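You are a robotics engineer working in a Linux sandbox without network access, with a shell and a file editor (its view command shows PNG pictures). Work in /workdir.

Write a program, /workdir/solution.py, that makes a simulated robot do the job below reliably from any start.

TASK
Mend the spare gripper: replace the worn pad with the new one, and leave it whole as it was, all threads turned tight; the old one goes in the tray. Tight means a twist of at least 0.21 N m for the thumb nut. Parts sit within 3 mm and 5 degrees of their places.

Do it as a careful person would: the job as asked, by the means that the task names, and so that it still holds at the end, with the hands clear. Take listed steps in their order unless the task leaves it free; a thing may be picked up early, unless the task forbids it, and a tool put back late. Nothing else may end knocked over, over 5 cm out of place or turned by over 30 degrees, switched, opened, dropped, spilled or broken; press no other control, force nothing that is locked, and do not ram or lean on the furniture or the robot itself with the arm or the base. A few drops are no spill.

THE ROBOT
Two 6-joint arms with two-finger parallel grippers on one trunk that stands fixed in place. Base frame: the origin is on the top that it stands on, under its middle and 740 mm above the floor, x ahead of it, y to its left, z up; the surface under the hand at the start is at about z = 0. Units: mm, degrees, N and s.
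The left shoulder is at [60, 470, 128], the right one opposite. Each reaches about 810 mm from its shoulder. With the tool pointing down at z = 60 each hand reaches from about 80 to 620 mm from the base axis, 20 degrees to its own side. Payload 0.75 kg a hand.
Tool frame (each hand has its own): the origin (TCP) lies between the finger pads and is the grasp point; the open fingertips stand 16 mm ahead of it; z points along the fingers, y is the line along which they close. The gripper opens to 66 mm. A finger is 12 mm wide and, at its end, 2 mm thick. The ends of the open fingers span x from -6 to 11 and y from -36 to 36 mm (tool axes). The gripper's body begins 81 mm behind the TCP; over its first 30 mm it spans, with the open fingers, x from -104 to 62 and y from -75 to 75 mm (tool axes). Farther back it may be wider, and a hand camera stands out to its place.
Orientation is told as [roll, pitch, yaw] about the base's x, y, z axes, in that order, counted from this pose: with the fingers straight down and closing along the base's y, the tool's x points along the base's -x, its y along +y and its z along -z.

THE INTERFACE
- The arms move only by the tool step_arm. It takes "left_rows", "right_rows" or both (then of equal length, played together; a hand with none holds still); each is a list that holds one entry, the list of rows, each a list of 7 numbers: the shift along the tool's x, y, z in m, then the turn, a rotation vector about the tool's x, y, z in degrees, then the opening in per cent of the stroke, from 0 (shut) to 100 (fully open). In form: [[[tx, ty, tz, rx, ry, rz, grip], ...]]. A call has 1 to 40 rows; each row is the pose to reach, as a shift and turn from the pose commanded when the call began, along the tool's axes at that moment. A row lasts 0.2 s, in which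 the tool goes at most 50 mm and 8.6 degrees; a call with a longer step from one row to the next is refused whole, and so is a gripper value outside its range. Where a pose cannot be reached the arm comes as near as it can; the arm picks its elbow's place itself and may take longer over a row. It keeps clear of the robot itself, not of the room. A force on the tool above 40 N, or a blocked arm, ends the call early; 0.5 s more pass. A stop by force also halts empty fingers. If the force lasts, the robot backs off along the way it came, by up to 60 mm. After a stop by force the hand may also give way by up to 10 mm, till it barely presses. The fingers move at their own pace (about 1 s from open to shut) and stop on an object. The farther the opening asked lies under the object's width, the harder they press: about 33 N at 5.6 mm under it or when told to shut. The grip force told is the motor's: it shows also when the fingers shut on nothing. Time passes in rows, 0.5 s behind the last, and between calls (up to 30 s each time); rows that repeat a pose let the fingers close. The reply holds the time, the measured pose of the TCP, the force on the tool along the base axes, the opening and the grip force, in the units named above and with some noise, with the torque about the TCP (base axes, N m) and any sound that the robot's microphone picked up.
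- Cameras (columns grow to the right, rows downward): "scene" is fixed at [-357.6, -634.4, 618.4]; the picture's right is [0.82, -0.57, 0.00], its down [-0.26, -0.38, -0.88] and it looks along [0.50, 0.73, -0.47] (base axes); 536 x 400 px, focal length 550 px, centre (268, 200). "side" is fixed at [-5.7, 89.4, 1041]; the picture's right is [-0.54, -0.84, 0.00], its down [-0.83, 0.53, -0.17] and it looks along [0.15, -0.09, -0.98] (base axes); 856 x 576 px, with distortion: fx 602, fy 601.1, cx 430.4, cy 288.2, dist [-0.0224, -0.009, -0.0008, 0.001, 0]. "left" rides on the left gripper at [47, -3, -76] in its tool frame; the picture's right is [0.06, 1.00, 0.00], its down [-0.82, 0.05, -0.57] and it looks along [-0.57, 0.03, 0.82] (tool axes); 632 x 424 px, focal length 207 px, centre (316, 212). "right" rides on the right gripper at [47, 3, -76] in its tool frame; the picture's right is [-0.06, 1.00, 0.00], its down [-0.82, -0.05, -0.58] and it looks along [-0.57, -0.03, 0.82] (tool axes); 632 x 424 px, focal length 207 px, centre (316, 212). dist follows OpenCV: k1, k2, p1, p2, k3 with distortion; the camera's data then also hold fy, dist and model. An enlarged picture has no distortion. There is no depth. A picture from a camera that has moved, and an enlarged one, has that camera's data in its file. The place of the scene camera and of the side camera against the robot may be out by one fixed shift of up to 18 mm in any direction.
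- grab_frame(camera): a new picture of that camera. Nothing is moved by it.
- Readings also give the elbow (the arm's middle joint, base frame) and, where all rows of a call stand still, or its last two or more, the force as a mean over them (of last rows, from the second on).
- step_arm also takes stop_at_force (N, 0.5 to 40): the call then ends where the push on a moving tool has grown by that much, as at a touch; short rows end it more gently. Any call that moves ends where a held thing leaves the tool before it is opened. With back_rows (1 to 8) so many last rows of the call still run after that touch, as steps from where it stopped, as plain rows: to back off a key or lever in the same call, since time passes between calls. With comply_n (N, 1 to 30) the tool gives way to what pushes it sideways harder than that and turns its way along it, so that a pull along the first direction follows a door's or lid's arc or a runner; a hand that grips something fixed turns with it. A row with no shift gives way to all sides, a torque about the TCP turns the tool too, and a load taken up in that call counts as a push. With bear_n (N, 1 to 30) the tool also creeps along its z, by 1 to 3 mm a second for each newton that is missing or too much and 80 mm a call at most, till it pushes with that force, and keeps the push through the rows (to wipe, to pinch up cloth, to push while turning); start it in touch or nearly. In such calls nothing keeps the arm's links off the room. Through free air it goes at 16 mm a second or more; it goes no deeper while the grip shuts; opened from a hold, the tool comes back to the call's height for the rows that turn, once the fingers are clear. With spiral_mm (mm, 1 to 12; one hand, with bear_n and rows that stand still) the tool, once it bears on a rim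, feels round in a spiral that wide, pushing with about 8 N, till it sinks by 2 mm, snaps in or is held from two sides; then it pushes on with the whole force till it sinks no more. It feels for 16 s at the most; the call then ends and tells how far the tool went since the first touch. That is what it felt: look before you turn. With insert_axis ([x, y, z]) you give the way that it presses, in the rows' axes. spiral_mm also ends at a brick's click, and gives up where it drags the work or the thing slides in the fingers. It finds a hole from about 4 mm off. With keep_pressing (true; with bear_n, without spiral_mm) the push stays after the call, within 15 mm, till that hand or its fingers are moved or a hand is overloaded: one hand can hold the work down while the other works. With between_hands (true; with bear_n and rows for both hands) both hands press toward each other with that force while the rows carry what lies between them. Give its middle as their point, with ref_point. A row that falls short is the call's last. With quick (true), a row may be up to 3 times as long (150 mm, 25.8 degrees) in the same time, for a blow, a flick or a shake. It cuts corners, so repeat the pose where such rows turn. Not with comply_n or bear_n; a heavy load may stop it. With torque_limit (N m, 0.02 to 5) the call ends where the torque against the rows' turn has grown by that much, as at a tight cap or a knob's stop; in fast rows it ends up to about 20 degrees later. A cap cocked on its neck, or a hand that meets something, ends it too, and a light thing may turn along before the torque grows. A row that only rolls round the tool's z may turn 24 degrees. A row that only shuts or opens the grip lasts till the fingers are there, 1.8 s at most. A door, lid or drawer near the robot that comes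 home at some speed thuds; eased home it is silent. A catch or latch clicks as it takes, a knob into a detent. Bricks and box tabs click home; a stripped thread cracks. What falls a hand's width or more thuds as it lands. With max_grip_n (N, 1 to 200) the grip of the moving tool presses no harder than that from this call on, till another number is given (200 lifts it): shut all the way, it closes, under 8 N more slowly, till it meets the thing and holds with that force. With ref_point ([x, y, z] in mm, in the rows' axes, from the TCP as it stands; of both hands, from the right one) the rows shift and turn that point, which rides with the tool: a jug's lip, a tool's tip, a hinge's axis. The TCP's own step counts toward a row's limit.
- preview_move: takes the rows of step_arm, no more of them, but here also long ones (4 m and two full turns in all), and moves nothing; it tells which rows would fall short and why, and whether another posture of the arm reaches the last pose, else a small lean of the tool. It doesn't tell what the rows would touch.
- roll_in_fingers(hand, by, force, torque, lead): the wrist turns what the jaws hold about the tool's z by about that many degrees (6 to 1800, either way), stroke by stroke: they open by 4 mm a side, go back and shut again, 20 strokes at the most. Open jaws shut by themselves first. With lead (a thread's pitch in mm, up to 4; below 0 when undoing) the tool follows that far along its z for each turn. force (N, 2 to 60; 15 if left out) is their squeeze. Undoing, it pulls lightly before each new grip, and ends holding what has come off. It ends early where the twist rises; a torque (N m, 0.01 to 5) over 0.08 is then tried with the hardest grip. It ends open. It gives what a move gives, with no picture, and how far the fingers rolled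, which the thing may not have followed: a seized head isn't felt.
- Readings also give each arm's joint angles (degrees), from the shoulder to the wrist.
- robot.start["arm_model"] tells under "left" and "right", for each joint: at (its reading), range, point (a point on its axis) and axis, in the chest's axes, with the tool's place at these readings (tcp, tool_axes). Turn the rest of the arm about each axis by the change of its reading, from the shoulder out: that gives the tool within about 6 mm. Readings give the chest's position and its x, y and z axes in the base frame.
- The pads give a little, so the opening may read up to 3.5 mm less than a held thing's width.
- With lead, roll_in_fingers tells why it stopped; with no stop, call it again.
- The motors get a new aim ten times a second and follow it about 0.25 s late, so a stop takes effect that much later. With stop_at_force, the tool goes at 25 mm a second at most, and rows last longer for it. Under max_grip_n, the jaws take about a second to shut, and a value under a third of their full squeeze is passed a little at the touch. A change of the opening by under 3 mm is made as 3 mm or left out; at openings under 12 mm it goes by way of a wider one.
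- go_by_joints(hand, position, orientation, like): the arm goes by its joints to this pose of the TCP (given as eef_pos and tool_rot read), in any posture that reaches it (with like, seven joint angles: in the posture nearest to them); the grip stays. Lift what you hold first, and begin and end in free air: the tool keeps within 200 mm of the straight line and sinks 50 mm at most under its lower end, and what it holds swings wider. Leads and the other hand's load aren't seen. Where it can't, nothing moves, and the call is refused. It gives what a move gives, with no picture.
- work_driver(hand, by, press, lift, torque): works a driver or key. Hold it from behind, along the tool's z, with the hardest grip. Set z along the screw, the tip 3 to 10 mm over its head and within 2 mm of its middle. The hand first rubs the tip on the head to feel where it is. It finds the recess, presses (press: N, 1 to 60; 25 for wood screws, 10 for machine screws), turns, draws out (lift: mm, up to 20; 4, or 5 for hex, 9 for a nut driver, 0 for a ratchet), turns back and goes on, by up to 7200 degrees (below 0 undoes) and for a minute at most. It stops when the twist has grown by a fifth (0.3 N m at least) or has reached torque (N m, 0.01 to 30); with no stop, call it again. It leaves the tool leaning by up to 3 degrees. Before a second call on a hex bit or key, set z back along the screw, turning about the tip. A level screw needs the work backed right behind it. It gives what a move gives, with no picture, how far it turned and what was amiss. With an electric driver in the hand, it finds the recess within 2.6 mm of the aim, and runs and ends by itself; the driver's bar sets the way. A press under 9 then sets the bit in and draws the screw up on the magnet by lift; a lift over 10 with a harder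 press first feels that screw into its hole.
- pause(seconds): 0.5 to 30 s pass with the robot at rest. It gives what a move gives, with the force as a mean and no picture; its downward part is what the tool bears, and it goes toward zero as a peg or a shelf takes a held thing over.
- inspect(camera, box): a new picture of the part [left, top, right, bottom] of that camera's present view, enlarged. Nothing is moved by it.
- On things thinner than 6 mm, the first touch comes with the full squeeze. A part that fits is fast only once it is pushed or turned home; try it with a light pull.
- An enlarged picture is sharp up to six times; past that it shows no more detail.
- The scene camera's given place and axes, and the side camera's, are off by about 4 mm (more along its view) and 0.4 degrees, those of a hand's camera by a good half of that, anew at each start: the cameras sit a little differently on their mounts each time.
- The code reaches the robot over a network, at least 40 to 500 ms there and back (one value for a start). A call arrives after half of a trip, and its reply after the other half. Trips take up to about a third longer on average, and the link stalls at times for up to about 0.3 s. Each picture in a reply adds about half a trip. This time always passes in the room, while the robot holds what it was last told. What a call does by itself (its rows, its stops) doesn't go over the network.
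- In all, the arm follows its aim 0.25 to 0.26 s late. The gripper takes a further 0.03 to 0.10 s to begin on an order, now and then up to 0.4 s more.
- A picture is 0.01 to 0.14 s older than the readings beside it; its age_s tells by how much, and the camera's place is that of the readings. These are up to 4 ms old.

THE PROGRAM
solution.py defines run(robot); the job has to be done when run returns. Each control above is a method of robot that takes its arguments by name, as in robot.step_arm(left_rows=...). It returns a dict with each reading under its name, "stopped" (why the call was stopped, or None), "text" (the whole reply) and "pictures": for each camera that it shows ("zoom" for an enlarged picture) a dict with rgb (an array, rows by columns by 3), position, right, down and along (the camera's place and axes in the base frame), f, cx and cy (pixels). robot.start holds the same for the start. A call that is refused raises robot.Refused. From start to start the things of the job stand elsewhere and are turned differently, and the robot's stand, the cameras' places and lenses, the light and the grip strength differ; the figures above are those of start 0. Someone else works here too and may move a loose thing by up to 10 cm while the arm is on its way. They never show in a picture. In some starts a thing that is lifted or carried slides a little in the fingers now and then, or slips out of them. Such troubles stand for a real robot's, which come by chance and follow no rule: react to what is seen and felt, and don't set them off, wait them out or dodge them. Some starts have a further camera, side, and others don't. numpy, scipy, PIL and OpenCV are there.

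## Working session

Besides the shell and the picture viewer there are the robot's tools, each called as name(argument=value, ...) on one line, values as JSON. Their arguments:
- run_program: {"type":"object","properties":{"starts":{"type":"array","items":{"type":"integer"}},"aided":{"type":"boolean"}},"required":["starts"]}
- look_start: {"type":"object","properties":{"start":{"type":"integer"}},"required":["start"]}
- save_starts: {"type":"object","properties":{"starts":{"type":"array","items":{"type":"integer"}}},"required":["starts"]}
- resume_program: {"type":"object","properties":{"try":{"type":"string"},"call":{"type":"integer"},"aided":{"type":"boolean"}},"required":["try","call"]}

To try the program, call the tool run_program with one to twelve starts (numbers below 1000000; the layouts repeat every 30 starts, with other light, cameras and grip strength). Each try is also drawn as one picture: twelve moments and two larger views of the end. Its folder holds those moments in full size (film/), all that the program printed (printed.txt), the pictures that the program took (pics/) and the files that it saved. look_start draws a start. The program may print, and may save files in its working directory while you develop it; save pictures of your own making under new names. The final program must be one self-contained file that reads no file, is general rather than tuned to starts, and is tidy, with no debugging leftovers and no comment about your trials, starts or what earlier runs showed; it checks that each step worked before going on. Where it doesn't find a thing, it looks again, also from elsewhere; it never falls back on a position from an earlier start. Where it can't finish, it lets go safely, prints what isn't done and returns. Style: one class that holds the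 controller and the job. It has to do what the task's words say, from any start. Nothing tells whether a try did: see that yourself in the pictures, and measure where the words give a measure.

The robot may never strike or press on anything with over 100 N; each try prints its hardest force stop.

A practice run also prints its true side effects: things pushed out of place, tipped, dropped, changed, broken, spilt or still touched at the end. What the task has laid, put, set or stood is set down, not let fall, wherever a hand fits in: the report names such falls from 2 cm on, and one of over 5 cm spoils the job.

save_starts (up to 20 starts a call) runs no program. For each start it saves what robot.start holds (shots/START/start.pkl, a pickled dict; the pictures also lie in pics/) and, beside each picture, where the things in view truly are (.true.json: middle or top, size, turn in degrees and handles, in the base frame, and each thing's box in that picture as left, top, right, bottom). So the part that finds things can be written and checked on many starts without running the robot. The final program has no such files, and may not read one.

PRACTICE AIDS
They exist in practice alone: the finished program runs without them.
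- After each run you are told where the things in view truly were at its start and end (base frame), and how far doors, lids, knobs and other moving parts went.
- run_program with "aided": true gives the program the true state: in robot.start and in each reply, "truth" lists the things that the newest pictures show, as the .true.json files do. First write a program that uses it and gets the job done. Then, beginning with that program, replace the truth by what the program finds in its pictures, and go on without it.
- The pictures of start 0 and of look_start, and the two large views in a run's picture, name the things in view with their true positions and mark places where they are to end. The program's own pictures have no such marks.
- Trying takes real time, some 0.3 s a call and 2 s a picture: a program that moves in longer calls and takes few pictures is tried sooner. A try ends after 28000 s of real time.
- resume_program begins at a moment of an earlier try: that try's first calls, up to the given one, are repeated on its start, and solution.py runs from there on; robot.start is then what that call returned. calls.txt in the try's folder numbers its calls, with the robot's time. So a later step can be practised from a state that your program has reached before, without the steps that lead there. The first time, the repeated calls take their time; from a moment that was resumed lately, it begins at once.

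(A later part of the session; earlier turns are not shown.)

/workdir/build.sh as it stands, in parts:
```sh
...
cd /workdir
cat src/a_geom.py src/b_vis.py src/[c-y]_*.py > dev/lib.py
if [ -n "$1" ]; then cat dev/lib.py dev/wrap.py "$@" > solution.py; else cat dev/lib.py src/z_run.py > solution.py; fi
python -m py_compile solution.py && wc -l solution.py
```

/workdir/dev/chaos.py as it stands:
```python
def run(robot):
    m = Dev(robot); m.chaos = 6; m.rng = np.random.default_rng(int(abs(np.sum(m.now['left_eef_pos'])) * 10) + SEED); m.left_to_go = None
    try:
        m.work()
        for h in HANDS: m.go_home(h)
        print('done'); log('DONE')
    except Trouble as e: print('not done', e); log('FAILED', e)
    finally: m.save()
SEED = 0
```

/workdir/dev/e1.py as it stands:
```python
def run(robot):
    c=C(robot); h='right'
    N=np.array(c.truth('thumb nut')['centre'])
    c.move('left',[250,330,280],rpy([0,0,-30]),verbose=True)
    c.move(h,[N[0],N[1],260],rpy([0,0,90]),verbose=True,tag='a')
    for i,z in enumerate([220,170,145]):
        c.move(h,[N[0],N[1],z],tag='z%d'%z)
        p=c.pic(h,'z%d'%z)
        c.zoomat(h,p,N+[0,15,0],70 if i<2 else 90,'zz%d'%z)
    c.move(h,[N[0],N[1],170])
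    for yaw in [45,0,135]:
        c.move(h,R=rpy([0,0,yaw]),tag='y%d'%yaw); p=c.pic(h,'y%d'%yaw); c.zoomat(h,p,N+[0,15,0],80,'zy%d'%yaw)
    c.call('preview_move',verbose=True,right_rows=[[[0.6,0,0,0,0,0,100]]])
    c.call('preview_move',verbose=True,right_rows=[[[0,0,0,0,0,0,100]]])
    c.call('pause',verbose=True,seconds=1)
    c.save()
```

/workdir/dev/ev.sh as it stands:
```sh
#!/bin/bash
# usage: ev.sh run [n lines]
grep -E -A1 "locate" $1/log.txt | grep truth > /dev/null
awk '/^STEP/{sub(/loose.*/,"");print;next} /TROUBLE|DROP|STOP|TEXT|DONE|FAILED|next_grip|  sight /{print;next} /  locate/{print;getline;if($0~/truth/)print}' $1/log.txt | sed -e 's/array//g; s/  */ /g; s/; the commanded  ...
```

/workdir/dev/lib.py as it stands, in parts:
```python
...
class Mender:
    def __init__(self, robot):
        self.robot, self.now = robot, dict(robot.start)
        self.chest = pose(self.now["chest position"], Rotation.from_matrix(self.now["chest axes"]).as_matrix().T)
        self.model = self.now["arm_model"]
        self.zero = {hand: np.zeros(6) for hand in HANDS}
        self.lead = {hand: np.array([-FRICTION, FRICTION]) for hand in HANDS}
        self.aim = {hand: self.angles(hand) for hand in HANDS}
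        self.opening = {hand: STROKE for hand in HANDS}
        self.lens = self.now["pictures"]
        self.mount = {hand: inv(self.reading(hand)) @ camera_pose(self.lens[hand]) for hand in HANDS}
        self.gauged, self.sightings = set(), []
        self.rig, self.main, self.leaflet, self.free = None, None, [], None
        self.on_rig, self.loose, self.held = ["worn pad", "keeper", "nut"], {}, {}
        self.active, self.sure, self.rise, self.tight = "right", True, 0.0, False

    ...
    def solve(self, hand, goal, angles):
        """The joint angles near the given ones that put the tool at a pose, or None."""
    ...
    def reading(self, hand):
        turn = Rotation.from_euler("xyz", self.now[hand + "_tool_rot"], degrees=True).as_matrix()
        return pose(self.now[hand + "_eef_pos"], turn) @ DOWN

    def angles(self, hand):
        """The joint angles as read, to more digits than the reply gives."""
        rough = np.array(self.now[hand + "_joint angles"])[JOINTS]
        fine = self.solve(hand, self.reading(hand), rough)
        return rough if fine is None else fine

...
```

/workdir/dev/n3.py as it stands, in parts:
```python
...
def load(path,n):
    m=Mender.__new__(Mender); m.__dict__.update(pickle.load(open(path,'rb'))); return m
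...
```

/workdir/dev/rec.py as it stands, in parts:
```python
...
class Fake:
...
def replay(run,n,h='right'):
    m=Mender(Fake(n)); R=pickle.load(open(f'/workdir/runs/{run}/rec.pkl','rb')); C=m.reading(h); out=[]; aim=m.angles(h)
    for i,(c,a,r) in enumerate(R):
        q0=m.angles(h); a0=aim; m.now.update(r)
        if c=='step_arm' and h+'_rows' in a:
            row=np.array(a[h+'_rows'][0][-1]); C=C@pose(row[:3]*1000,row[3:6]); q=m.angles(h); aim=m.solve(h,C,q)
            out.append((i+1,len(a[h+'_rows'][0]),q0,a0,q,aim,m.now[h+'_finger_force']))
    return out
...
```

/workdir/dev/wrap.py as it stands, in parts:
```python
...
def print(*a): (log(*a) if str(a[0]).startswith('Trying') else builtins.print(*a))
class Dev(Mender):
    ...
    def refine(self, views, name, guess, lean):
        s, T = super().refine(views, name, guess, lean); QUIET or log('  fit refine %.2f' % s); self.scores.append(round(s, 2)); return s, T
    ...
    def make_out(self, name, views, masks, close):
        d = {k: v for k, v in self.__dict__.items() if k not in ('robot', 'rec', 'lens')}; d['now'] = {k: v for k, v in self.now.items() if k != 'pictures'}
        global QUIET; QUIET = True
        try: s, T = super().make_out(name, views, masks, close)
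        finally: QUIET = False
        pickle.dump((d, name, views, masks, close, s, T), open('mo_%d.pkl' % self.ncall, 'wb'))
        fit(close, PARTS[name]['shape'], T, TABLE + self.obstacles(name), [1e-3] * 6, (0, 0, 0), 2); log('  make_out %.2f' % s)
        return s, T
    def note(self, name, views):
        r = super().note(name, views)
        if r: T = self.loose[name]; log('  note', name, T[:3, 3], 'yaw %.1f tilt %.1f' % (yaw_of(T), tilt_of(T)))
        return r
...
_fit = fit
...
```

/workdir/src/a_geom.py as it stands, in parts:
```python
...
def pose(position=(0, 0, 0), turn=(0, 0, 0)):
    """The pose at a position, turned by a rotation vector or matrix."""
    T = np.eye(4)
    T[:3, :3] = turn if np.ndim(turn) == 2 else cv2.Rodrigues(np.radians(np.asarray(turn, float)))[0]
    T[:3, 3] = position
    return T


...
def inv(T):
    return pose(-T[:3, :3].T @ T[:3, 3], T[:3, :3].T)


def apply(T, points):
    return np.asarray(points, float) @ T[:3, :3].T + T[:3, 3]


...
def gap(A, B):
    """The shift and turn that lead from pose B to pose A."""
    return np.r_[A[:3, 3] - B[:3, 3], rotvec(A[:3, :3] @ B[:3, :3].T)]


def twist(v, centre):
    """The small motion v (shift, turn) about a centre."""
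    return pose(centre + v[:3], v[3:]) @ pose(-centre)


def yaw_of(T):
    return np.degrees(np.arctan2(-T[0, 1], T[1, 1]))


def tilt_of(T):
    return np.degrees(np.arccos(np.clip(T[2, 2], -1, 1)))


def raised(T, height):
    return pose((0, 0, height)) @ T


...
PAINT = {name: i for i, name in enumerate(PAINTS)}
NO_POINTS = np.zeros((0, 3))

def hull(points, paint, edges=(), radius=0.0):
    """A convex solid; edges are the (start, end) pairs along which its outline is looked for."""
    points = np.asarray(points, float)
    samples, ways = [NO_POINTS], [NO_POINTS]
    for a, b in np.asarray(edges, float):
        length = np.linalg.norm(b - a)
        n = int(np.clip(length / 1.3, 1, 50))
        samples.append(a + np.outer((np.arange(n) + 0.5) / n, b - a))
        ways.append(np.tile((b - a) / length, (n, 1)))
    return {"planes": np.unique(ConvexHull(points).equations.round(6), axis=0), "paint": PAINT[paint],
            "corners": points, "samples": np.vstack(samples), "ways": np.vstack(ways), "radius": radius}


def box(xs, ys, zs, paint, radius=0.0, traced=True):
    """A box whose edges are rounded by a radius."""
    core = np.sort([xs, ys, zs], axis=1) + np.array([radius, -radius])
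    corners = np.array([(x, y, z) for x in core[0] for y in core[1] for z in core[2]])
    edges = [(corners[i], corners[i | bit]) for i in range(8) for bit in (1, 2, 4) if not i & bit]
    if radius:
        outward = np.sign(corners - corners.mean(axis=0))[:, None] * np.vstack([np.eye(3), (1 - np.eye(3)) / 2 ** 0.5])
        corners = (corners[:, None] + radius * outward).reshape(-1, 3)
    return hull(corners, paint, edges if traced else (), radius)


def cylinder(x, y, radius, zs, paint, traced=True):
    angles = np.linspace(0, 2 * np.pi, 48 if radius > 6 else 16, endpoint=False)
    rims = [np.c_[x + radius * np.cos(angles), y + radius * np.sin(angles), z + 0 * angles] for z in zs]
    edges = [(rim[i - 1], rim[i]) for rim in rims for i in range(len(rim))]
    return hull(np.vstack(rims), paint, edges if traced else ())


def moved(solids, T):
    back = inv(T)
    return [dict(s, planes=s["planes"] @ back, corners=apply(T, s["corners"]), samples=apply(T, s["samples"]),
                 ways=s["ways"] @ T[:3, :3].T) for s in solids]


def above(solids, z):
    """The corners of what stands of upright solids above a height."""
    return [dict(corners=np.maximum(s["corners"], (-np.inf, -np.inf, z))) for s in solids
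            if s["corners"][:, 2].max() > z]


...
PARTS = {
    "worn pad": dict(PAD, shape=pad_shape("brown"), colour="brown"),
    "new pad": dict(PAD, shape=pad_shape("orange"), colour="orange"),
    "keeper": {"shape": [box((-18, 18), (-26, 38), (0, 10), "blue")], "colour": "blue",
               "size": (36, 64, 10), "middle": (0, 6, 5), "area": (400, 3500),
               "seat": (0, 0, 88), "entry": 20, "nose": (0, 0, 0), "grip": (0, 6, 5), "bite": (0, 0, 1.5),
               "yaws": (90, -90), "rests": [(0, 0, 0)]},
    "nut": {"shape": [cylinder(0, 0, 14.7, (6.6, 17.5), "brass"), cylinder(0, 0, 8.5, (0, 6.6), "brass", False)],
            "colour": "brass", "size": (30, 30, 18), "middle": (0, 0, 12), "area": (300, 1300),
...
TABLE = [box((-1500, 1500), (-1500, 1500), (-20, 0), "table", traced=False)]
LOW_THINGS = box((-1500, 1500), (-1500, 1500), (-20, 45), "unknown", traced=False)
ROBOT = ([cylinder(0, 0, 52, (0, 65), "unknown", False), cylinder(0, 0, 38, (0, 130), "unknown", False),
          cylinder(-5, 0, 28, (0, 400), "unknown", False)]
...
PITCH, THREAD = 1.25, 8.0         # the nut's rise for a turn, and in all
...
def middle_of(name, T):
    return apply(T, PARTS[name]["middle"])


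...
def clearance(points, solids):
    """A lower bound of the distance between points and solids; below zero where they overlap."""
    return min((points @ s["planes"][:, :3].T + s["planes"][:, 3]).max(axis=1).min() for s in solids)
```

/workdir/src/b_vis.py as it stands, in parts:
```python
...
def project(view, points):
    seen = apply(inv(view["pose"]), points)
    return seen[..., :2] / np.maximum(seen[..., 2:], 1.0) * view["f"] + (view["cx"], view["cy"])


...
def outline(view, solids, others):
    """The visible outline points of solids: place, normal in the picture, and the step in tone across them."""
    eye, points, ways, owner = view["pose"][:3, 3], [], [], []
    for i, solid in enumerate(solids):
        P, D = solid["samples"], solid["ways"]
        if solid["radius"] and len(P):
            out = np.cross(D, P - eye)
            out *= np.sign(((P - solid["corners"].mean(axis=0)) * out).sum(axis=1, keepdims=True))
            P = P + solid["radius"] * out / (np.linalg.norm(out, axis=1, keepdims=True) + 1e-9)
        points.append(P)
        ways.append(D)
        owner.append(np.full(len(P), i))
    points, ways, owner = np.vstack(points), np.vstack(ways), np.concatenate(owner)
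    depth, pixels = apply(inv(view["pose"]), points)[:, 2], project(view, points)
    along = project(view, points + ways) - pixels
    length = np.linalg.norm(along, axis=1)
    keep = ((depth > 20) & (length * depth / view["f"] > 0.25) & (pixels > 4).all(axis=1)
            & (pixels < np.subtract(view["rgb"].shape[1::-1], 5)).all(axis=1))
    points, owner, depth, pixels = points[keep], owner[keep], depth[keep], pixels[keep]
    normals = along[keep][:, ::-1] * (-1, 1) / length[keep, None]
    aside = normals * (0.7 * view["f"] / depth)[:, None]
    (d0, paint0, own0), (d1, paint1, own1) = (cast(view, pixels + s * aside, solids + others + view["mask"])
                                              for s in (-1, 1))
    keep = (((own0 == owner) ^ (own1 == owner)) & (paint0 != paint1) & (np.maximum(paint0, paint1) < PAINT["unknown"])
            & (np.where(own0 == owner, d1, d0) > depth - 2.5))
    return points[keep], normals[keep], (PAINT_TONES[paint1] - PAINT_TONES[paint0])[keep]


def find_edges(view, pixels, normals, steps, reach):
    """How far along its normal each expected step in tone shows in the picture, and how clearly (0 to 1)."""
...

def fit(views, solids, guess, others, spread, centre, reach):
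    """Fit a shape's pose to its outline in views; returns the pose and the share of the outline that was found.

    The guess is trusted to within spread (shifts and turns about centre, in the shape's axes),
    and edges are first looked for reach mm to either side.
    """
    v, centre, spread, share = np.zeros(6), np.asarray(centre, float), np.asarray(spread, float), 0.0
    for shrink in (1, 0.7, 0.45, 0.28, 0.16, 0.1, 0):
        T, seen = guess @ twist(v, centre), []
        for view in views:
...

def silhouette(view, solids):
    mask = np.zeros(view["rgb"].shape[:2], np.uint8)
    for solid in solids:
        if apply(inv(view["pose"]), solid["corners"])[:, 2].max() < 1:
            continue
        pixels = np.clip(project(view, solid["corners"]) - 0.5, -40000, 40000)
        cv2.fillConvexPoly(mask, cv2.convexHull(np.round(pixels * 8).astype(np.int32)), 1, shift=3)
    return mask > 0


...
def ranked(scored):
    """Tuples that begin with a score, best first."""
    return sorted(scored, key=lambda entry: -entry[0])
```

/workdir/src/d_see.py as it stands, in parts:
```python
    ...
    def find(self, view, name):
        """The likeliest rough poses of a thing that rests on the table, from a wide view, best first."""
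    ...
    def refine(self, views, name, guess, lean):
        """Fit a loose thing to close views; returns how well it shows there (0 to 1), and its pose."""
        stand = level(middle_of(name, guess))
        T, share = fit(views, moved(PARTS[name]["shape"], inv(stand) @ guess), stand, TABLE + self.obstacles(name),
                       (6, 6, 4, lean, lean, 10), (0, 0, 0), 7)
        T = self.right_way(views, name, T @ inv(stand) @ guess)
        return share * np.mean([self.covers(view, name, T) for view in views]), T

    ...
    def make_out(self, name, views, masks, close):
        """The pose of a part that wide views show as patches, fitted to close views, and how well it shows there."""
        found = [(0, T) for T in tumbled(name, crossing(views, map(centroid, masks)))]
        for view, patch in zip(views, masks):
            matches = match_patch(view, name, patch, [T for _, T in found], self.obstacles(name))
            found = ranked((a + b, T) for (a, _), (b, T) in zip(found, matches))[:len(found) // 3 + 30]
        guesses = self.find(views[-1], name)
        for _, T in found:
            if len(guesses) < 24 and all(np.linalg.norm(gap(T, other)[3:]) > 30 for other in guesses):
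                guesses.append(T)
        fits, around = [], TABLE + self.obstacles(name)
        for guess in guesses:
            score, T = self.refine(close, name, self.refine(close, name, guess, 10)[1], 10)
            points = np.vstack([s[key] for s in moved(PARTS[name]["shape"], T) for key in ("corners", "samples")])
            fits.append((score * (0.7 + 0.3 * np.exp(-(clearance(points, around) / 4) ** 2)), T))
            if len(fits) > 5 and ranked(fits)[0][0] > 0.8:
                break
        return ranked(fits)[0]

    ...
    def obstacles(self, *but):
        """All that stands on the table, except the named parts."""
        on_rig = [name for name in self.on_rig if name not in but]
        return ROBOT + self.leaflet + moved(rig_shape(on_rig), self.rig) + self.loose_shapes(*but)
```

```bash
cd /workdir; for k in 23 28; do echo == $k; dev/ev.sh runs/021_start$k 200 | uniq | head -50; done
```

```text
== 23
STEP ['worn pad', 'keeper', 'nut'] held {} 
STEP ['worn pad', 'keeper'] held {'right': 'nut'} 
DROP nut [ 160.92 -118.75 128.21]
TROUBLE 73 the nut was let fall
STEP ['worn pad', 'keeper'] held {} 
 locate nut [222.86 -70.07 110. ] (([219.01, -76.45, 117.56]), 'yaw -22.6 tilt 14.3') 24 [0.66, 0.64, 0.63, 0.62] cpu 8 fit 18
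 truth nut [220.0, -78.0, 115.0] 141.0 0 mine-true [-1.67 1.85 -0.35] yaw 106.4 tilt 14.3
STEP ['worn pad', 'keeper'] held {} 
 next_grip nut right yaw 0 tilt 0 None
 sight right nut (([216.32, -75.7 , 104.6 ]), 'yaw -21.8 tilt 14.1')
 next_grip nut right yaw -0 tilt 0 None
STEP ['worn pad', 'keeper'] held {'right': 'nut'} 
STEP ['worn pad', 'keeper'] held {} 
STEP ['worn pad'] held {'right': 'keeper'} 
DROP keeper [ 149.08 -147.42 152.62]
TROUBLE 119 the keeper was let fall
STEP ['worn pad'] held {} 
 locate keeper [ 7.03 -152.23 5. ] (([ 5.7 , -149.15, 4.49]), 'yaw 17.4 tilt 3.1') 20 [0.8, 0.8, 0.77, 0.69] cpu 13 fit 26
 truth keeper [8.0, -154.0, 5.0] -72.0 0 mine-true [-2.3 4.85 -0.51] yaw -0.6 tilt 3.1
STEP ['worn pad'] held {} 
 STOP 137 stopped in row 13 (right hand): the force on the tool changed by as much as was asked; the commanded pose now lies on the row's line, as far along as the tool got [-0.7, -3.5, -0.2
TROUBLE 137 the fingers met something on their way to the worn pad
STEP ['worn pad'] held {} 
STEP [] held {'right': 'worn pad'} 
DROP worn pad [224.62 -30.27 188.14]
TROUBLE 154 the worn pad was let fall
STEP [] held {} 
 locate worn pad [120.53 -13.03 25. ] (([110.22, 15.84, 12.51]), 'yaw 39.5 tilt 90.6') 6 [0.87, 0.74, 0.71, 0.44] cpu 7 fit 39
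 truth worn pad [111.0, 12.0, 17.0] 143.0 90 mine-true [-0.41 2.86 -0. ] yaw 166.5 tilt 90.6
STEP [] held {} 
TROUBLE 166 the worn pad lies where neither hand can take it
STEP [] held {} 
 locate worn pad [111.07 9.39 25. ] None 0 [] cpu 0 fit 39
 truth worn pad [111.0, 12.0, 17.0] 143.0 90 mine-true [ 0.07 -9.11 34. ] yaw 127.0 tilt 0.0
 locate worn pad [ 261.87 -171.63 55. ] None 24 [0.02, 0.01, 0.01, 0.01] cpu 12 fit 40
 truth worn pad [111.0, 12.0, 17.0] 143.0 90 mine-true [ 150.87 -190.13 64. ] yaw 127.0 tilt 0.0
 locate worn pad [ 201.13 -290.15 47.62] None 24 [0.0, 0.0, 0.0, 0.0] cpu 4 fit 41
 truth worn pad [111.0, 12.0, 17.0] 143.0 90 mine-true [ 90.13 -308.65 56.62] yaw 127.0 tilt 0.0
 locate worn pad [ 306.33 -264.51 25. ] None 24 [0.01, 0.01, 0.01, 0.01] cpu 19 fit 42
 truth worn pad [111.0, 12.0, 17.0] 143.0 90 mine-true [ 195.33 -283.01 34. ] yaw 127.0 tilt 0.0
 locate worn pad [ 285.01 -163.26 25. ] None 24 [0.02, 0.02, 0.02, 0.01] cpu 18 fit 43
 truth worn pad [111.0, 12.0, 17.0] 143.0 90 mine-true [ 174.01 -181.76 34. ] yaw 127.0 tilt 0.0
 locate worn pad [ 290.1 -204.78 29. ] None 24 [0.0, 0.0, 0.0, 0.0] cpu 17 fit 44
 truth worn pad [111.0, 12.0, 17.0] 143.0 90 mine-true [ 179.1 -223.28 38. ] yaw 127.0 tilt 0.0
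 locate worn pad [ 191.69 -199.32 33.55] None 0 [] cpu 1 fit 44
 truth worn pad [111.0, 12.0, 17.0] 143.0 90 mine-true [ 80.69 -217.82 42.55] yaw 127.0 tilt 0.0
 locate worn pad [207.43 42.2 111.8 ] None 0 [] cpu 1 fit 44
 truth worn pad [111.0, 12.0, 17.0] 143.0 90 mine-true [ 96.43 23.7 120.8 ] yaw 127.0 tilt 0.0
 locate worn pad [263.28 210.28 44.29] None 0 [] cpu 1 fit 44
 truth worn pad [111.0, 12.0, 17.0] 143.0 90 mine-true [152.28 191.78 53.29] yaw 127.0 tilt 0.0
== 28
STEP ['worn pad', 'keeper', 'nut'] held {} 
STEP ['worn pad', 'keeper'] held {'right': 'nut'} 
STEP ['worn pad', 'keeper'] held {} 
DROP keeper [ 268.87 -163.91 139.59]
TROUBLE 87 the keeper was let fall
STEP ['worn pad'] held {} 
 locate keeper [ 268.9 -176.39 113. ] (([ 269.99, -168.03, 96.17]), 'yaw -0.3 tilt 7.7') 19 [0.49, 0.49, 0.48, 0.48] cpu 11 fit 21
 truth keeper [270.0, -172.0, 93.0] -90.0 0 mine-true [-0.01 3.97 3.17] yaw -0.3 tilt 7.7
STEP ['worn pad'] held {} 
 next_grip keeper right yaw 90 tilt 0 None
 sight right keeper None
STEP ['worn pad'] held {} 
 locate keeper [ 268.47 -176.87 113. ] (([ 269.88, -168.04, 94.64]), 'yaw 0.2 tilt 5.5') 19 [0.61, 0.61, 0.57, 0.57] cpu 11 fit 23
 truth keeper [270.0, -172.0, 93.0] -90.0 0 mine-true [-0.12 3.96 1.64] yaw 0.2 tilt 5.5
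STEP ['worn pad'] held {} 
 next_grip keeper right yaw 90 tilt 0 None
 sight right keeper (([ 269.52, -173.93, 86.82]), 'yaw -0.1 tilt 4.1')
 next_grip keeper right yaw 90 tilt 0 None
STEP ['worn pad'] held {'right': 'keeper'} 
DROP keeper [ 115.55 -277.95 139.87]
TROUBLE 124 the keeper was let fall
STEP ['worn pad'] held {} 
 locate keeper [ 178.81 -226.79 5. ] (([ 179.66, -225.01, 7.19]), 'yaw -1.6 tilt 4.7') 21 [0.55, 0.51, 0.47, 0.47] cpu 13 fit 33
 truth keeper [180.0, -229.0, 5.0] -91.0 0 mine-true [-0.34 3.99 2.19] yaw -0.6 tilt 4.7
STEP ['worn pad'] held {} 
STEP [] held {'right': 'worn pad'} 
 sight right tray (([ 238.82, -363.08, -0.59]), 'yaw 93.3 tilt 0.0')
 sight right tray (([ 237.59, -353.21, -0.98]), 'yaw 93.4 tilt 0.0')
STEP [] held {} 
 next_grip new pad left yaw 90 tilt 30 None
 sight left new pad (([220.12, 161.81, 1.53]), 'yaw 0.9 tilt 0.1')
 next_grip new pad left yaw 90 tilt 30 None
STEP [] held {'left': 'new pad'} 
STEP ['new pad'] held {} 
TROUBLE 201 the keeper lies where neither hand can take it
STEP ['new pad'] held {} 
 locate keeper [ 180.17 -232.79 5. ] (([ 181.14, -229.8 , 4.76]), 'yaw -1.4 tilt 1.9') 19 [0.72, 0.56, 0.53, 0.52] cpu 13 fit 68
 truth keeper [180.0, -229.0, 5.0] -91.0 0 mine-true [ 1.14 -0.8 -0.24] yaw -0.4 tilt 1.9
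STEP ['new pad'] held {} 
TROUBLE 215 the keeper lies where neither hand can take it
STEP ['new pad'] held {} 
 locate keeper [ 180.12 -231.2 5. ] (([ 181.33, -229.84, 4.5 ]), 'yaw -1.5 tilt 4.2') 20 [0.67, 0.67, 0.63, 0.54] cpu 13 fit 69
 truth keeper [180.0, -229.0, 5.0] -91.0 0 mine-true [ 1.33 -0.84 -0.5 ] yaw -0.5 tilt 4.2
STEP ['new pad'] held {} 
TROUBLE 227 the keeper lies where neither hand can take it
STEP ['new pad'] held {} 
 locate keeper [ 180.12 -231.76 5. ] (([ 181.12, -229.73, 5. ]), 'yaw -1.4 tilt 3.4') 20 [0.71, 0.66, 0.55, 0.55] cpu 13 fit 70
 truth keeper [180.0, -229.0, 5.0] -91.0 0 mine-true [ 1.12 -0.73 0. ] yaw -0.4 tilt 3.4
STEP ['new pad'] held {} 
TROUBLE 239 the keeper lies where neither hand can take it
```

```bash
cd /workdir/dev; python - <<'E'
from rec import *
R=pickle.load(open('/workdir/runs/021_start2/rec.pkl','rb'))
m=Mender(Fake(2)); h='right'; C=m.reading(h)
for i,(c,a,r) in enumerate(R[:93]):
    m.now.update(r)
    if c=='step_arm' and 'right_rows' in a:
        rows=np.array(a[h+'_rows'][0]); C=C@pose(rows[-1,:3]*1000,rows[-1,3:6])
        if i>72: print(i+1,len(rows),C[:3,3],r[h+'_eef_pos'],r[h+'_joint angles'],r['stopped'],repr(r['text'].split('chest axes')[-1][60:400]))
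print(R[81][2]['text'])
E
```

```text
74 8 [244.36 -45.27 149.93] [248.4, -44.5, 144.0] [67.3, 24.6, 0.0, 71.8, -2.7, 87.1, -118.7] None ''
75 2 [244.36 -45.27 149.93] [247.9, -44.2, 144.0] [67.3, 24.5, 0.0, 71.9, -2.6, 86.9, -118.6] None ''
76 2 [244.36 -45.27 149.93] [247.4, -45.0, 144.0] [67.3, 24.5, 0.0, 71.9, -2.6, 87.2, -118.6] None ''
77 13 [247.7  -42.59 190.72] [247.0, -44.5, 191.1] [67.4, 24.0, 0.0, 63.6, -2.6, 95.6, -118.7] None ''
78 21 [246.07 -89.33 231.66] [244.7, -85.9, 227.5] [65.3, 16.1, 0.0, 68.8, -2.0, 98.9, -23.0] None ''
80 14 [ -8.79 -24.12 145.47] [13.7, -30.7, 221.2] [97.2, 3.2, 0.0, 89.5, -2.8, 68.1, 9.3] None ''
82 7 [ 93.23 -16.45 153.53] [102.6, -21.9, 225.3] [85.8, 22.6, 0.0, 59.4, -2.8, 103.0, -2.8] None ''
85 7 [ 36.04 -84.89 158.65] [51.5, -87.6, 228.3] [92.7, 7.5, 0.0, 80.6, -2.7, 96.4, 4.1] None ''
88 12 [276.37 -25.   136.66] [286.0, -30.5, 213.7] [63.7, 34.3, 0.0, 42.2, -2.4, 108.0, -25.4] None ''
91 4 [268.03 -21.63 211.22] [287.1, -27.0, 257.1] [63.7, 44.9, 0.0, 13.3, -2.6, 125.0, -25.8] None ''
92 40 [264.52 -22.8  103.45] [286.5, -28.0, 252.3] [63.7, 45.2, 0.0, 13.7, -2.5, 125.5, -25.9] None ''
93 8 [264.26 -23.23  94.31] [287.8, -25.8, 237.4] [63.7, 40.7, 0.0, 25.9, -2.4, 118.2, -25.8] None ''
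time: 148.6
left_eef_pos: [217.5, 342.4, 330.0]
left_tool_rot: [0.0, 0.2, 1.7]
left_wrist_force: [0.1, 0.1, 0.1]
left_moment: [-0.04, -0.01, 0.0]
left_opening: 66.0
left_finger_force: 0.1
left_joint angles: [38.9, -25.9, 0.0, 95.2, 0.2, 110.8, 40.6]
left_elbow: [-0.1, 519.0, 423.9]
right_eef_pos: [102.6, -21.9, 225.3]
right_tool_rot: [-2.5, 5.1, 87.9]
right_wrist_force: [-0.4, -3.5, -2.3]
right_moment: [0.01, 0.0, 0.02]
right_opening: 66.0
right_finger_force: 0.0
right_joint angles: [85.8, 22.6, 0.0, 59.4, -2.8, 103.0, -2.8]
right_elbow: [71.9, -299.9, 382.0]
right joints allow a turn about the tool's z of: [170.0, -170.0]
chest position: [-0.1, 0.0, 127.7]
chest axes: [[1.0, 0.0, 0.0], [0.0, 1.0, 0.0], [0.0, 0.0, 1.0]]
```

```bash
cd /workdir; for k in 25 27; do echo == $k; dev/ev.sh runs/021_start$k 400 | grep -v "^STEP" | cut -c1-150 | head -52; done
```

```text
== 25
DROP nut [ 197.23 -149.88 129.74]
TROUBLE 81 the nut was let fall
 locate nut [ 84.81 -147.69 12. ] (([ 83.65, -145.15, 7.99]), 'yaw -21.4 tilt 167.5') 24 [0.69, 0.68, 0.67, 0.64] cpu 8 fit 19
 truth nut [84.0, -147.0, 9.0] -177.0 180 mine-true [-1. 1.94 1.92] yaw 65.6 tilt 167.5
DROP keeper [ 139.12 -101.36 99.56]
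TROUBLE 106 the keeper was let fall
 locate keeper [ 142.4 -121.08 5. ] (([ 143.28, -119.37, 6.25]), 'yaw 146.9 tilt 6.1') 22 [0.62, 0.62, 0.62, 0.62] cpu 14 fit 23
 truth keeper [144.0, -122.0, 5.0] 57.0 0 mine-true [-0.72 2.63 1.25] yaw -0.1 tilt 6.1
DROP worn pad [ 193.74 -211.77 190.59]
TROUBLE 131 the worn pad was let fall
 locate worn pad [ 196.71 -187.74 25. ] (([ 184.22, -160.46, 19. ]), 'yaw -44.0 tilt 115.1') 24 [0.64, 0.53, 0.4, 0.38] cpu 18 fit 34
 truth worn pad [184.0, -163.0, 14.0] -134.0 115 mine-true [-0.48 1.81 0.5 ] yaw -0.0 tilt 115.1
 next_grip worn pad right yaw 90 tilt 120 None
 sight right worn pad (([ 168.87, -176.25, 31.75]), 'yaw -44.0 tilt 115.0')
 next_grip worn pad right yaw 90 tilt 135 None
DROP worn pad [ 191.58 -162.91 89.31]
TROUBLE 154 the worn pad was let fall
 locate worn pad [ 184.35 -153.6 25. ] (([ 184.27, -150.79, 19.44]), 'yaw -75.4 tilt 115.3') 24 [0.52, 0.49, 0.49, 0.47] cpu 19 fit 50
 truth worn pad [183.0, -153.0, 14.0] -165.0 115 mine-true [0.28 1.96 0.94] yaw -0.4 tilt 115.3
 next_grip worn pad right yaw -90 tilt 120 None
 sight right worn pad (([ 162.72, -157.09, 31.28]), 'yaw -74.9 tilt 115.0')
 next_grip worn pad right yaw -90 tilt 120 None
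 sight right tray (([ 186.59, -282.88, 0.49]), 'yaw 83.1 tilt 0.0')
 sight right tray (([ 188.72, -261.6 , 3.29]), 'yaw 83.0 tilt 0.0')
 next_grip new pad left yaw -90 tilt 15 None
 sight left new pad (([204.14, 180.87, 1.96]), 'yaw -126.1 tilt 0.1')
 next_grip new pad left yaw -90 tilt 15 None
TROUBLE 231 the new pad does not go down to its seat
 next_grip keeper right yaw 90 tilt 0 None
 sight right keeper (([ 149.02, -116.73, 0.36]), 'yaw 146.4 tilt 0.1')
 next_grip keeper right yaw 90 tilt 0 None
 next_grip nut right yaw -180 tilt 165 (([ 82.53, -219.38, 20.27]), 'tilt 167')
 sight right nut (([ 85.54, -145.09, 18.87]), 'yaw 180.0 tilt 180.0')
 next_grip nut right yaw 30 tilt 180 (([ 80. , -220. , 17.5]), 'tilt 180')
 next_grip nut right yaw 30 tilt 180 (([ 80.02, -219.96, 17.56]), 'tilt 180')
 sight right nut (([ 80.26, -218.65, 18.64]), 'yaw 180.0 tilt 180.0')
 next_grip nut right yaw -180 tilt 180 (([ 80. , -220. , 17.5]), 'tilt 180')
 next_grip nut right yaw 180 tilt 180 (([ 80.03, -219.97, 17.55]), 'tilt 180')
 sight right nut (([ 79.4 , -218.51, 18.76]), 'yaw 180.0 tilt 180.0')
 next_grip nut right yaw -180 tilt 180 (([ 80. , -220. , 17.5]), 'tilt 180')
 next_grip nut right yaw -180 tilt 180 (([ 79.98, -219.93, 17.59]), 'tilt 180')
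 sight right nut (([ 80.11, -217.53, 18.62]), 'yaw 180.0 tilt 180.0')
 next_grip nut right yaw -180 tilt 180 (([ 80. , -220. , 17.5]), 'tilt 180')
DROP nut [ 80. -218.92 48.22]
TROUBLE 380 the nut was let fall
 locate nut [ 79.8 -208.46 12. ] (([ 79.26, -206.78, 7.22]), 'yaw 180.0 tilt 175.4') 24 [0.74, 0.73, 0.71, 0.7] cpu 8 fit 139
 truth nut [78.0, -208.0, 9.0] 35.0 180 mine-true [1.5 1.21 1.21] yaw 55.0 tilt 175.4
 next_grip nut right yaw 90 tilt 180 (([ 79.99, -220.95, 18.61]), 'tilt 175')
 sight right nut (([ 79.18, -206.87, 18.29]), 'yaw 180.0 tilt 180.0')
 next_grip nut right yaw 90 tilt 180 (([ 80. , -220. , 17.5]), 'tilt 180')
 next_grip nut right yaw 90 tilt 180 (([ 80.02, -219.84, 17.69]), 'tilt 179')
 sight right nut (([ 79.64, -221.05, 18.68]), 'yaw -180.0 tilt 180.0')
== 27
DROP nut [211.32 -61.15 121.22]
TROUBLE 73 the nut was let fall
 locate nut [203.76 -70.87 12. ] (([203.75, -69.81, 8.02]), 'yaw -155.9 tilt 165.4') 24 [0.55, 0.54, 0.53, 0.53] cpu 8 fit 18
 truth nut [198.0, -66.0, 9.0] 77.0 180 mine-true [ 6.3 -3.29 1.92] yaw 37.1 tilt 165.4
 sight right tray (([ 142.98, -208.47, -1.65]), 'yaw 127.9 tilt 0.0')
 sight right tray (([ 143.71, -205.58, 1.71]), 'yaw 127.9 tilt 0.0')
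 next_grip new pad left yaw 90 tilt 0 None
 sight left new pad (([341.03, 273.75, -0.47]), 'yaw -123.9 tilt 0.1')
 next_grip new pad left yaw 90 tilt 0 None
 next_grip new pad left yaw 90 tilt 0 None
 sight left new pad (([340.71, 273.15, -0.55]), 'yaw -124.0 tilt 0.1')
 next_grip new pad left yaw 90 tilt 0 None
DROP new pad [343.89 267.35 187.26]
TROUBLE 148 the new pad was let fall
 locate new pad [336.68 273.97 25. ] (([337.46, 273.01, 24.79]), 'yaw -123.7 tilt 0.3') 22 [0.67, 0.41, 0.2, 0.19] cpu 16 fit 62
 truth new pad [330.0, 279.0, 26.0] 146.0 0 mine-true [ 3.72 -3.5 -0.19] yaw 0.3 tilt 0.3
 next_grip new pad left yaw 90 tilt 0 None
 sight left new pad (([339.86, 272.02, -0.36]), 'yaw -123.7 tilt 0.1')
 next_grip new pad left yaw 90 tilt 0 None
DROP new pad [340.11 270.58 189.98]
TROUBLE 175 the new pad was let fall
 locate new pad [334.41 276.82 25. ] (([336.07, 275.7 , 25.6 ]), 'yaw -117.6 tilt 1.1') 21 [0.56, 0.55, 0.32, 0.19] cpu 15 fit 71
 truth new pad [328.0, 281.0, 26.0] 151.0 0 mine-true [ 4.09 -3.24 0.67] yaw 1.4 tilt 1.1
 next_grip new pad left yaw 90 tilt 0 None
 sight left new pad (([338.39, 275.06, -0.25]), 'yaw -118.5 tilt 0.1')
 next_grip new pad left yaw 90 tilt 0 None
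DROP new pad [340.11 274.8 85.28]
TROUBLE 199 the new pad was let fall
 locate new pad [331.98 278.02 25. ] (([333.71, 277.39, 25.89]), 'yaw -116.1 tilt 0.5') 20 [0.67, 0.66, 0.43, 0.29] cpu 15 fit 79
 truth new pad [325.0, 282.0, 26.0] 153.0 0 mine-true [ 4.67 -2.64 0.9 ] yaw 0.9 tilt 0.5
 next_grip new pad left yaw 90 tilt 0 None
 sight left new pad (([336.13, 276.59, -0.38]), 'yaw -116.4 tilt 0.1')
 next_grip new pad left yaw 90 tilt 0 None
DROP new pad [314.03 161.06 190.2 ]
TROUBLE 222 the new pad was let fall
 locate new pad [341.09 228.59 25. ] (([342.64, 228.44, 25.47]), 'yaw -89.4 tilt 0.6') 24 [0.76, 0.52, 0.46, 0.33] cpu 19 fit 88
 truth new pad [334.0, 231.0, 26.0] -179.0 0 mine-true [ 4.14 -2.61 0.45] yaw -0.4 tilt 0.6
 next_grip new pad left yaw 90 tilt 0 None
 sight left new pad (([345.22, 229.06, -0.19]), 'yaw -88.8 tilt 0.1')
 next_grip new pad left yaw 90 tilt 0 None
TROUBLE 243 the new pad has slipped out of the fingers
 locate new pad [354.35 236.05 25. ] (([355.53, 235.03, 26.4 ]), 'yaw -72.4 tilt 0.3') 23 [0.67, 0.62, 0.45, 0.22] cpu 18 fit 97
 truth new pad [347.0, 238.0, 26.0] -162.0 0 mine-true [ 4.23 -4.33 1.39] yaw -0.4 tilt 0.3
 next_grip new pad left yaw 90 tilt 0 None
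 sight left new pad (([357.75, 236.7 , -0.31]), 'yaw -71.5 tilt 0.1')
 next_grip new pad left yaw 90 tilt 0 None
DROP new pad [365.27 205.51 137.27]
TROUBLE 267 the new pad was let fall
 locate new pad [354.19 234.57 25. ] (([355.28, 235.04, 24.98]), 'yaw -71.4 tilt 1.0') 23 [0.67, 0.63, 0.47, 0.28] cpu 19 fit 106
 truth new pad [347.0, 237.0, 26.0] -161.0 0 mine-true [ 4.02 -3.38 0.01] yaw -0.4 tilt 1.0
 next_grip new pad left yaw 90 tilt 0 None
 sight left new pad (([357.67, 236.3 , 0.03]), 'yaw -70.9 tilt 0.1')
```

```bash
cd /workdir; cp -r src dev/src_v3; cat > dev/ed.py <<'E'
def sub(f,a,b):
    f='/workdir/'+f; s=open(f).read(); assert s.count(a)==1,(f,a,s.count(a)); open(f,'w').write(s.replace(a,b))
def cut(f,a,b,new):
    """replace from the start of a up to (not including) b"""
    f='/workdir/'+f; s=open(f).read(); assert s.count(a)==1,(f,a,s.count(a)); i=s.index(a); j=s.index(b,i+1) if b else len(s); open(f,'w').write(s[:i]+new+s[j:])
E
cd dev; python - <<'E'
from ed import *
# ---- fit with slack
cut('src/b_vis.py','def fit(','def silhouette','''def fit(views, solids, guess, others, spread, centre, reach, slack=0.0):
    """Fit a shape's pose to its outline in views; returns the pose and the share of the outline that was found.

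    The guess is trusted to within spread (shifts and turns about centre, in the shape's axes), the cameras' places
    to within slack, and edges are first looked for reach mm to either side.
    """
    def placed(w, index):
        return pose(w[6:].reshape(-1, 3)[index] if slack else (0, 0, 0)) @ guess @ twist(w[:6], centre)

    def misses(w):
        return np.concatenate([(project(views[index], apply(placed(w, index), points)) * normals).sum(axis=1) - found
                               for index, points, normals, found, *_ in seen])

    centre, spread = np.asarray(centre, float), np.r_[spread, [slack] * 3 * len(views) if slack else []]
    v, share = np.zeros(len(spread)), 0.0
    for shrink in (1, 0.7, 0.45, 0.28, 0.16, 0.1, 0):
        seen = []
        for index, view in enumerate(views):
            T = placed(v, index)
            points, normals, steps = outline(view, moved(solids, T), others)
            if len(points):
                scale = view["f"] / apply(inv(view["pose"]) @ T, centre)[2]
                pixels, wide = project(view, points), float(np.clip(np.round(reach * shrink * scale), 3, 80))
                offsets, clear = find_edges(view, pixels, normals, steps, wide)
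                seen.append((index, apply(inv(T), points), normals, (pixels * normals).sum(axis=1) + offsets, clear,
                             np.full(len(points), wide), np.full(len(points), max(1.5, 0.5 * scale))))
        if sum(len(s[1]) for s in seen) < 20:
            return guess, 0.0
        clear, wide, close = (np.concatenate([s[k] for s in seen]) for k in (4, 5, 6))
        for k in range(5):
            miss = misses(v)
            J = np.stack([(misses(v + 1e-3 * e) - miss) / 1e-3 for e in np.eye(len(v))], axis=1)
            soft = np.maximum(wide / 2.5 * 0.75 ** k, 0.6 * close)
            weight = clear / (1 + (miss / soft) ** 2) ** 2 / (3 * soft) ** 2
            v = v - np.linalg.solve(J.T @ (J * weight[:, None]) + np.diag(spread ** -2.0),
                                    J.T @ (weight * miss) + v / spread ** 2)
        share = float(np.mean((clear > 0) & (np.abs(misses(v)) < close)))
    return guess @ twist(v[:6], centre), share


''')
sub('src/d_see.py','(6, 6, 4, lean, lean, 10), (0, 0, 0), 7)','(6, 6, 4, lean, lean, 10), (0, 0, 0), 7, slack=1.0 * (len(views) > 1))')
sub('dev/wrap.py','''def fit(views, solids, guess, others, spread, centre, reach):
    T, share = _fit(views, solids, guess, others, spread, centre, reach)''','''def fit(views, solids, guess, others, spread, centre, reach, slack=0.0):
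    T, share = _fit(views, solids, guess, others, spread, centre, reach, slack)''')
cut('src/d_see.py','        guesses = self.find(views[-1], name)','    def note(','''        guesses = [(T, 0.3, 1.0) for T in self.find(views[-1], name)]
        seat = self.rig @ pose(PARTS[name]["seat"])
        if np.linalg.norm(middle_of(name, seat) - middle_of(name, found[0][1])) < 25:
            guesses.append((raised(seat, THREAD * (name == "nut")), 0.3, 1.0))
        for _, T in found:
            if len(guesses) < 24 and all(np.linalg.norm(gap(T, other)[3:]) > 30 for other, lean, _ in guesses if lean > 1):
                guesses.append((T, 10, 0.9))
        fits, around = [], TABLE + self.obstacles(name)
        for guess, lean, trust in guesses:
            score, T = self.refine(close, name, self.refine(close, name, guess, lean)[1], lean)
            afloat = clearance(points_on(moved(PARTS[name]["shape"], T)), around)
            fits.append((score * trust * (0.7 + 0.3 * np.exp(-(afloat / 4) ** 2)), T))
            if len(fits) > 7 and ranked(fits)[0][0] > 0.75:
                break
        return ranked(fits)[0]

''')
sub('src/a_geom.py','''def above(solids, z):''','''def points_on(solids):
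    return np.vstack([points for s in solids for points in (s["corners"], s["samples"][::4])])


def above(solids, z):''')
E
cd ..; ./build.sh dev/chaos.py; cat > dev/mo.py <<'E'
from rec import *
import glob,time,lib
from multiprocessing import Pool
def load(d):
    m=Mender.__new__(Mender); m.__dict__.update(d); return m
def one(f):
    d,name,views,masks,close,s0,T0=pickle.load(open(f,'rb')); m=load(d); t=time.time()
    s,T=m.make_out(name,views,masks,close)
    c=apply(T,{'nut':(0,0,9),'keeper':(0,6,5)}.get(name,(0,-6.5,26)))
    L=[t for t in m.now.get('truth',[]) if t['name']=={'nut':'thumb nut','keeper':'pad keeper'}.get(name,name) and 'centre' in t]
    if not L: return '%s %s old %.2f new %.2f no truth'%(f[8:],name,s0,s)
    tr=min(L,key=lambda t:np.linalg.norm(t['centre']-c))
    return '%s %s old %.2f tilt %.0f | new %.2f tilt %.1f | true %s tilt %s | err %s yaw %.0f  %.0fs'%(f[8:],name,s0,tilt_of(T0),s,tilt_of(T),np.array(tr['centre']).astype(int),tr['tilt'],(c-tr['centre']).round(1),(yaw_of(T)-90-tr['yaw']+180)%360-180,time.time()-t)
if __name__=='__main__':
    with Pool(2) as p:
        for r in p.imap(one,sys.argv[1:]): print(r,flush=True)
E
cd dev; ls ../runs/021_*/mo_*.pkl | wc -l; for k in 2 25 26 27 28 23; do ls -v ../runs/021_start$k/mo_*.pkl | head -5; done > /tmp/l; OMP_NUM_THREADS=1 python mo.py $(cat /tmp/l)
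```

```text
1728 solution.py
102
021_start2/mo_87.pkl nut old 0.53 tilt 87 | new 0.37 tilt 69.1 | true [ 30 -50  15] tilt 87 | err [ 5.4  1.2 -4.9] yaw -148  8s
021_start25/mo_94.pkl nut old 0.67 tilt 167 | new 0.70 tilt 170.6 | true [  84 -147    9] tilt 180 | err [-1.   1.9  1.3] yaw 66  13s
021_start25/mo_119.pkl keeper old 0.58 tilt 6 | new 0.64 tilt 0.1 | true [ 144 -122    5] tilt 0 | err [-0.4  2.3 -0.5] yaw -0  17s
021_start25/mo_143.pkl worn pad old 0.59 tilt 115 | new 0.62 tilt 115.0 | true [ 184 -163   14] tilt 115 | err [-0.4  1.8  0.4] yaw -0  22s
021_start25/mo_167.pkl worn pad old 0.51 tilt 115 | new 0.70 tilt 115.1 | true [ 183 -153   14] tilt 115 | err [0.3 1.7 0.7] yaw -0  22s
021_start25/mo_393.pkl nut old 0.73 tilt 175 | new 0.70 tilt 180.0 | true [  78 -208    9] tilt 180 | err [1.3 1.2 0.7] yaw 55  12s
021_start26/mo_103.pkl keeper old 0.55 tilt 4 | new 0.80 tilt 0.1 | true [269 -72  93] tilt 0 | err [-3.7 -1.3 -0.3] yaw -1  7s
021_start26/mo_125.pkl keeper old 0.66 tilt 5 | new 0.80 tilt 0.0 | true [270 -72  93] tilt 0 | err [-3.6 -1.5 -0.2] yaw -1  7s
021_start27/mo_86.pkl nut old 0.53 tilt 165 | new 0.67 tilt 180.0 | true [198 -66   9] tilt 180 | err [ 6.2 -3.7  0.9] yaw 13  12s
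021_start27/mo_160.pkl new pad old 0.67 tilt 0 | new 0.94 tilt 0.3 | true [330 279  26] tilt 0 | err [ 4.1 -3.4 -0.4] yaw 0  8s
021_start27/mo_187.pkl new pad old 0.55 tilt 1 | new 0.93 tilt 0.2 | true [328 281  26] tilt 0 | err [ 4.4 -3.  -0.5] yaw 1  8s
021_start27/mo_212.pkl new pad old 0.66 tilt 1 | new 0.93 tilt 0.2 | true [325 282  26] tilt 0 | err [ 5.  -2.6 -0.2] yaw 1  8s
021_start27/mo_234.pkl new pad old 0.76 tilt 1 | new 0.92 tilt 0.3 | true [334 231  26] tilt 0 | err [ 4.2 -2.5 -0.1] yaw -0  8s
021_start28/mo_100.pkl keeper old 0.48 tilt 8 | new 0.76 tilt 0.1 | true [ 270 -172   93] tilt 0 | err [-0.6  4.4 -0.4] yaw -0  7s
021_start28/mo_114.pkl keeper old 0.57 tilt 6 | new 0.79 tilt 0.0 | true [ 270 -172   93] tilt 0 | err [-0.5  4.3 -0.3] yaw -0  7s
021_start28/mo_137.pkl keeper old 0.55 tilt 5 | new 0.75 tilt 0.0 | true [ 180 -229    5] tilt 0 | err [-1.   4.4 -0.7] yaw -1  17s
021_start28/mo_215.pkl keeper old 0.71 tilt 2 | new 0.72 tilt 0.1 | true [ 180 -229    5] tilt 0 | err [ 1.4 -0.5 -1.3] yaw -1  16s
021_start28/mo_227.pkl keeper old 0.63 tilt 4 | new 0.71 tilt 0.1 | true [ 180 -229    5] tilt 0 | err [ 1.3 -0.6 -1.3] yaw -1  17s
021_start23/mo_86.pkl nut old 0.57 tilt 14 | new 0.64 tilt 0.0 | true [220 -78 115] tilt 0 | err [-0.9  1.3 -0.5] yaw 128  12s
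021_start23/mo_132.pkl keeper old 0.74 tilt 3 | new 0.81 tilt 0.2 | true [   8 -154    5] tilt 0 | err [-2.5  4.9  0.1] yaw -1  7s
021_start23/mo_166.pkl worn pad old 0.87 tilt 91 | new 0.87 tilt 90.2 | true [111  12  17] tilt 90 | err [-0.6  2.8  0.2] yaw 172  8s
021_start23/mo_184.pkl worn pad old 0.01 tilt 23 | new 0.01 tilt 94.1 | true [111  12  17] tilt 90 | err [ 180.2 -197.5    3.8] yaw 105  14s
021_start23/mo_200.pkl worn pad old 0.00 tilt 90 | new 0.00 tilt 90.0 | true [111  12  17] tilt 90 | err [ 1.4  0.6 -0.5] yaw -38  4s
```

```bash
cd /workdir/dev; python - <<'E'
from ed import *
cut('src/a_geom.py','def hull(','def box(','''def hull(points, paint, edges=(), radius=0.0):
    """A convex solid. Its outline is looked for along edges, (start, end) pairs that are rounded by a radius."""
    points = np.asarray(points, float)
    samples, ways, radii = [NO_POINTS], [NO_POINTS], []
    for (a, b), r in zip(np.asarray(edges, float), np.broadcast_to(radius, len(edges))):
        length = np.linalg.norm(b - a)
        n = int(np.clip(length / 1.3, 1, 50))
        samples.append(a + np.outer((np.arange(n) + 0.5) / n, b - a))
        ways.append(np.tile((b - a) / length, (n, 1)))
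        radii += [r] * n
    return {"planes": np.unique(ConvexHull(points).equations.round(6), axis=0), "paint": PAINT[paint],
            "corners": points, "samples": np.vstack(samples), "ways": np.vstack(ways), "radii": np.array(radii)}


''')
sub('src/a_geom.py','''    edges = [(rim[i - 1], rim[i]) for rim in rims for i in range(len(rim))]
    return hull(np.vstack(rims), paint, edges if traced else ())
''','''    edges = [(rim[i - 1], rim[i]) for rim in rims for i in range(len(rim))]
    sides = [[(x + hair, y + hair, z) for z in zs] for hair in (-0.01, 0.01)]
    return hull(np.vstack(rims), paint, *([edges + sides, [0] * len(edges) + [radius] * 2] if traced else []))
''')
sub('src/a_geom.py','cylinder(0, 0, 8.5, (0, 6.6), "brass", False)','cylinder(0, 0, 8.5, (0, 6.6), "brass")')
sub('src/a_geom.py','cylinder(0, 0, 52, (0, 65), "unknown", False)','cylinder(0, 0, 52, (0, 65), "steel", False)')
cut('src/b_vis.py','        P, D = solid["samples"], solid["ways"]','    points, ways, owner = np.vstack','''        P, D = solid["samples"], solid["ways"]
        out = np.cross(D, P - eye)
        out *= np.sign(((P - solid["corners"].mean(axis=0)) * out).sum(axis=1, keepdims=True))
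        points.append(P + solid["radii"][:, None] * out / (np.linalg.norm(out, axis=1, keepdims=True) + 1e-9))
        ways.append(D)
        owner.append(np.full(len(P), i))
''')
sub('dev/mo.py',"m.__dict__.update(d); return m","m.__dict__.update(d); m.leaflet=fix(m.leaflet); return m")
sub('dev/mo.py',"def load(d):","def fix(L): return [dict(s,radii=np.zeros(len(s['samples']))) for s in L]\ndef load(d):")
sub('dev/mo.py',"    s,T=m.make_out(name,views,masks,close)\n","""    s,T=m.make_out(name,views,masks,close)
    ims=[]
    for v in close:
        im=np.ascontiguousarray(v['rgb'][:,:,::-1]); P,n,st=outline(v,moved(PARTS[name]['shape'],T),TABLE+m.obstacles(name))
        for u in project(v,P) if len(P) else []: cv2.circle(im,(int((u[0]-.5)*8),int((u[1]-.5)*8)),6,(0,255,0),-1,cv2.LINE_AA,3)
        ims.append(cv2.resize(im,(632,424)))
    cv2.imwrite('/tmp/mo_'+f.split('/')[-2]+'_'+f.split('_')[-1][:-4]+'.jpg',np.hstack(ims+[ims[0]*0]*(3-len(ims))))
""")
E
cd ..; ./build.sh dev/chaos.py; cd dev;  OMP_NUM_THREADS=1 python mo.py ../runs/021_start2/mo_87.pkl ../runs/021_start25/mo_{94,393,119}.pkl ../runs/021_start27/mo_86.pkl ../runs/021_start23/mo_86.pkl; cd ..; python mont.py /tmp/m.png 1 1300 /tmp/mo_021_start2_87.jpg /tmp/mo_021_start25_{94,119}.jpg /tmp/mo_021_start23_86.jpg
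```

```text
1728 solution.py
021_start2/mo_87.pkl nut old 0.53 tilt 87 | new 0.63 tilt 89.9 | true [ 30 -50  15] tilt 87 | err [ 3.9 -0.9 -2.3] yaw -90  9s
021_start25/mo_94.pkl nut old 0.67 tilt 167 | new 0.68 tilt 180.0 | true [  84 -147    9] tilt 180 | err [-1.   2.   0.8] yaw -84  14s
021_start25/mo_393.pkl nut old 0.73 tilt 175 | new 0.69 tilt 180.0 | true [  78 -208    9] tilt 180 | err [1.2 1.1 0.9] yaw 62  14s
021_start25/mo_119.pkl keeper old 0.58 tilt 6 | new 0.64 tilt 0.1 | true [ 144 -122    5] tilt 0 | err [-0.4  2.3 -0.5] yaw -0  16s
021_start27/mo_86.pkl nut old 0.53 tilt 165 | new 0.68 tilt 180.0 | true [198 -66   9] tilt 180 | err [ 6.1 -3.8  1.2] yaw 15  14s
021_start23/mo_86.pkl nut old 0.57 tilt 14 | new 0.70 tilt 0.0 | true [220 -78 115] tilt 0 | err [-0.9  1.2 -0.1] yaw 126  15s
```

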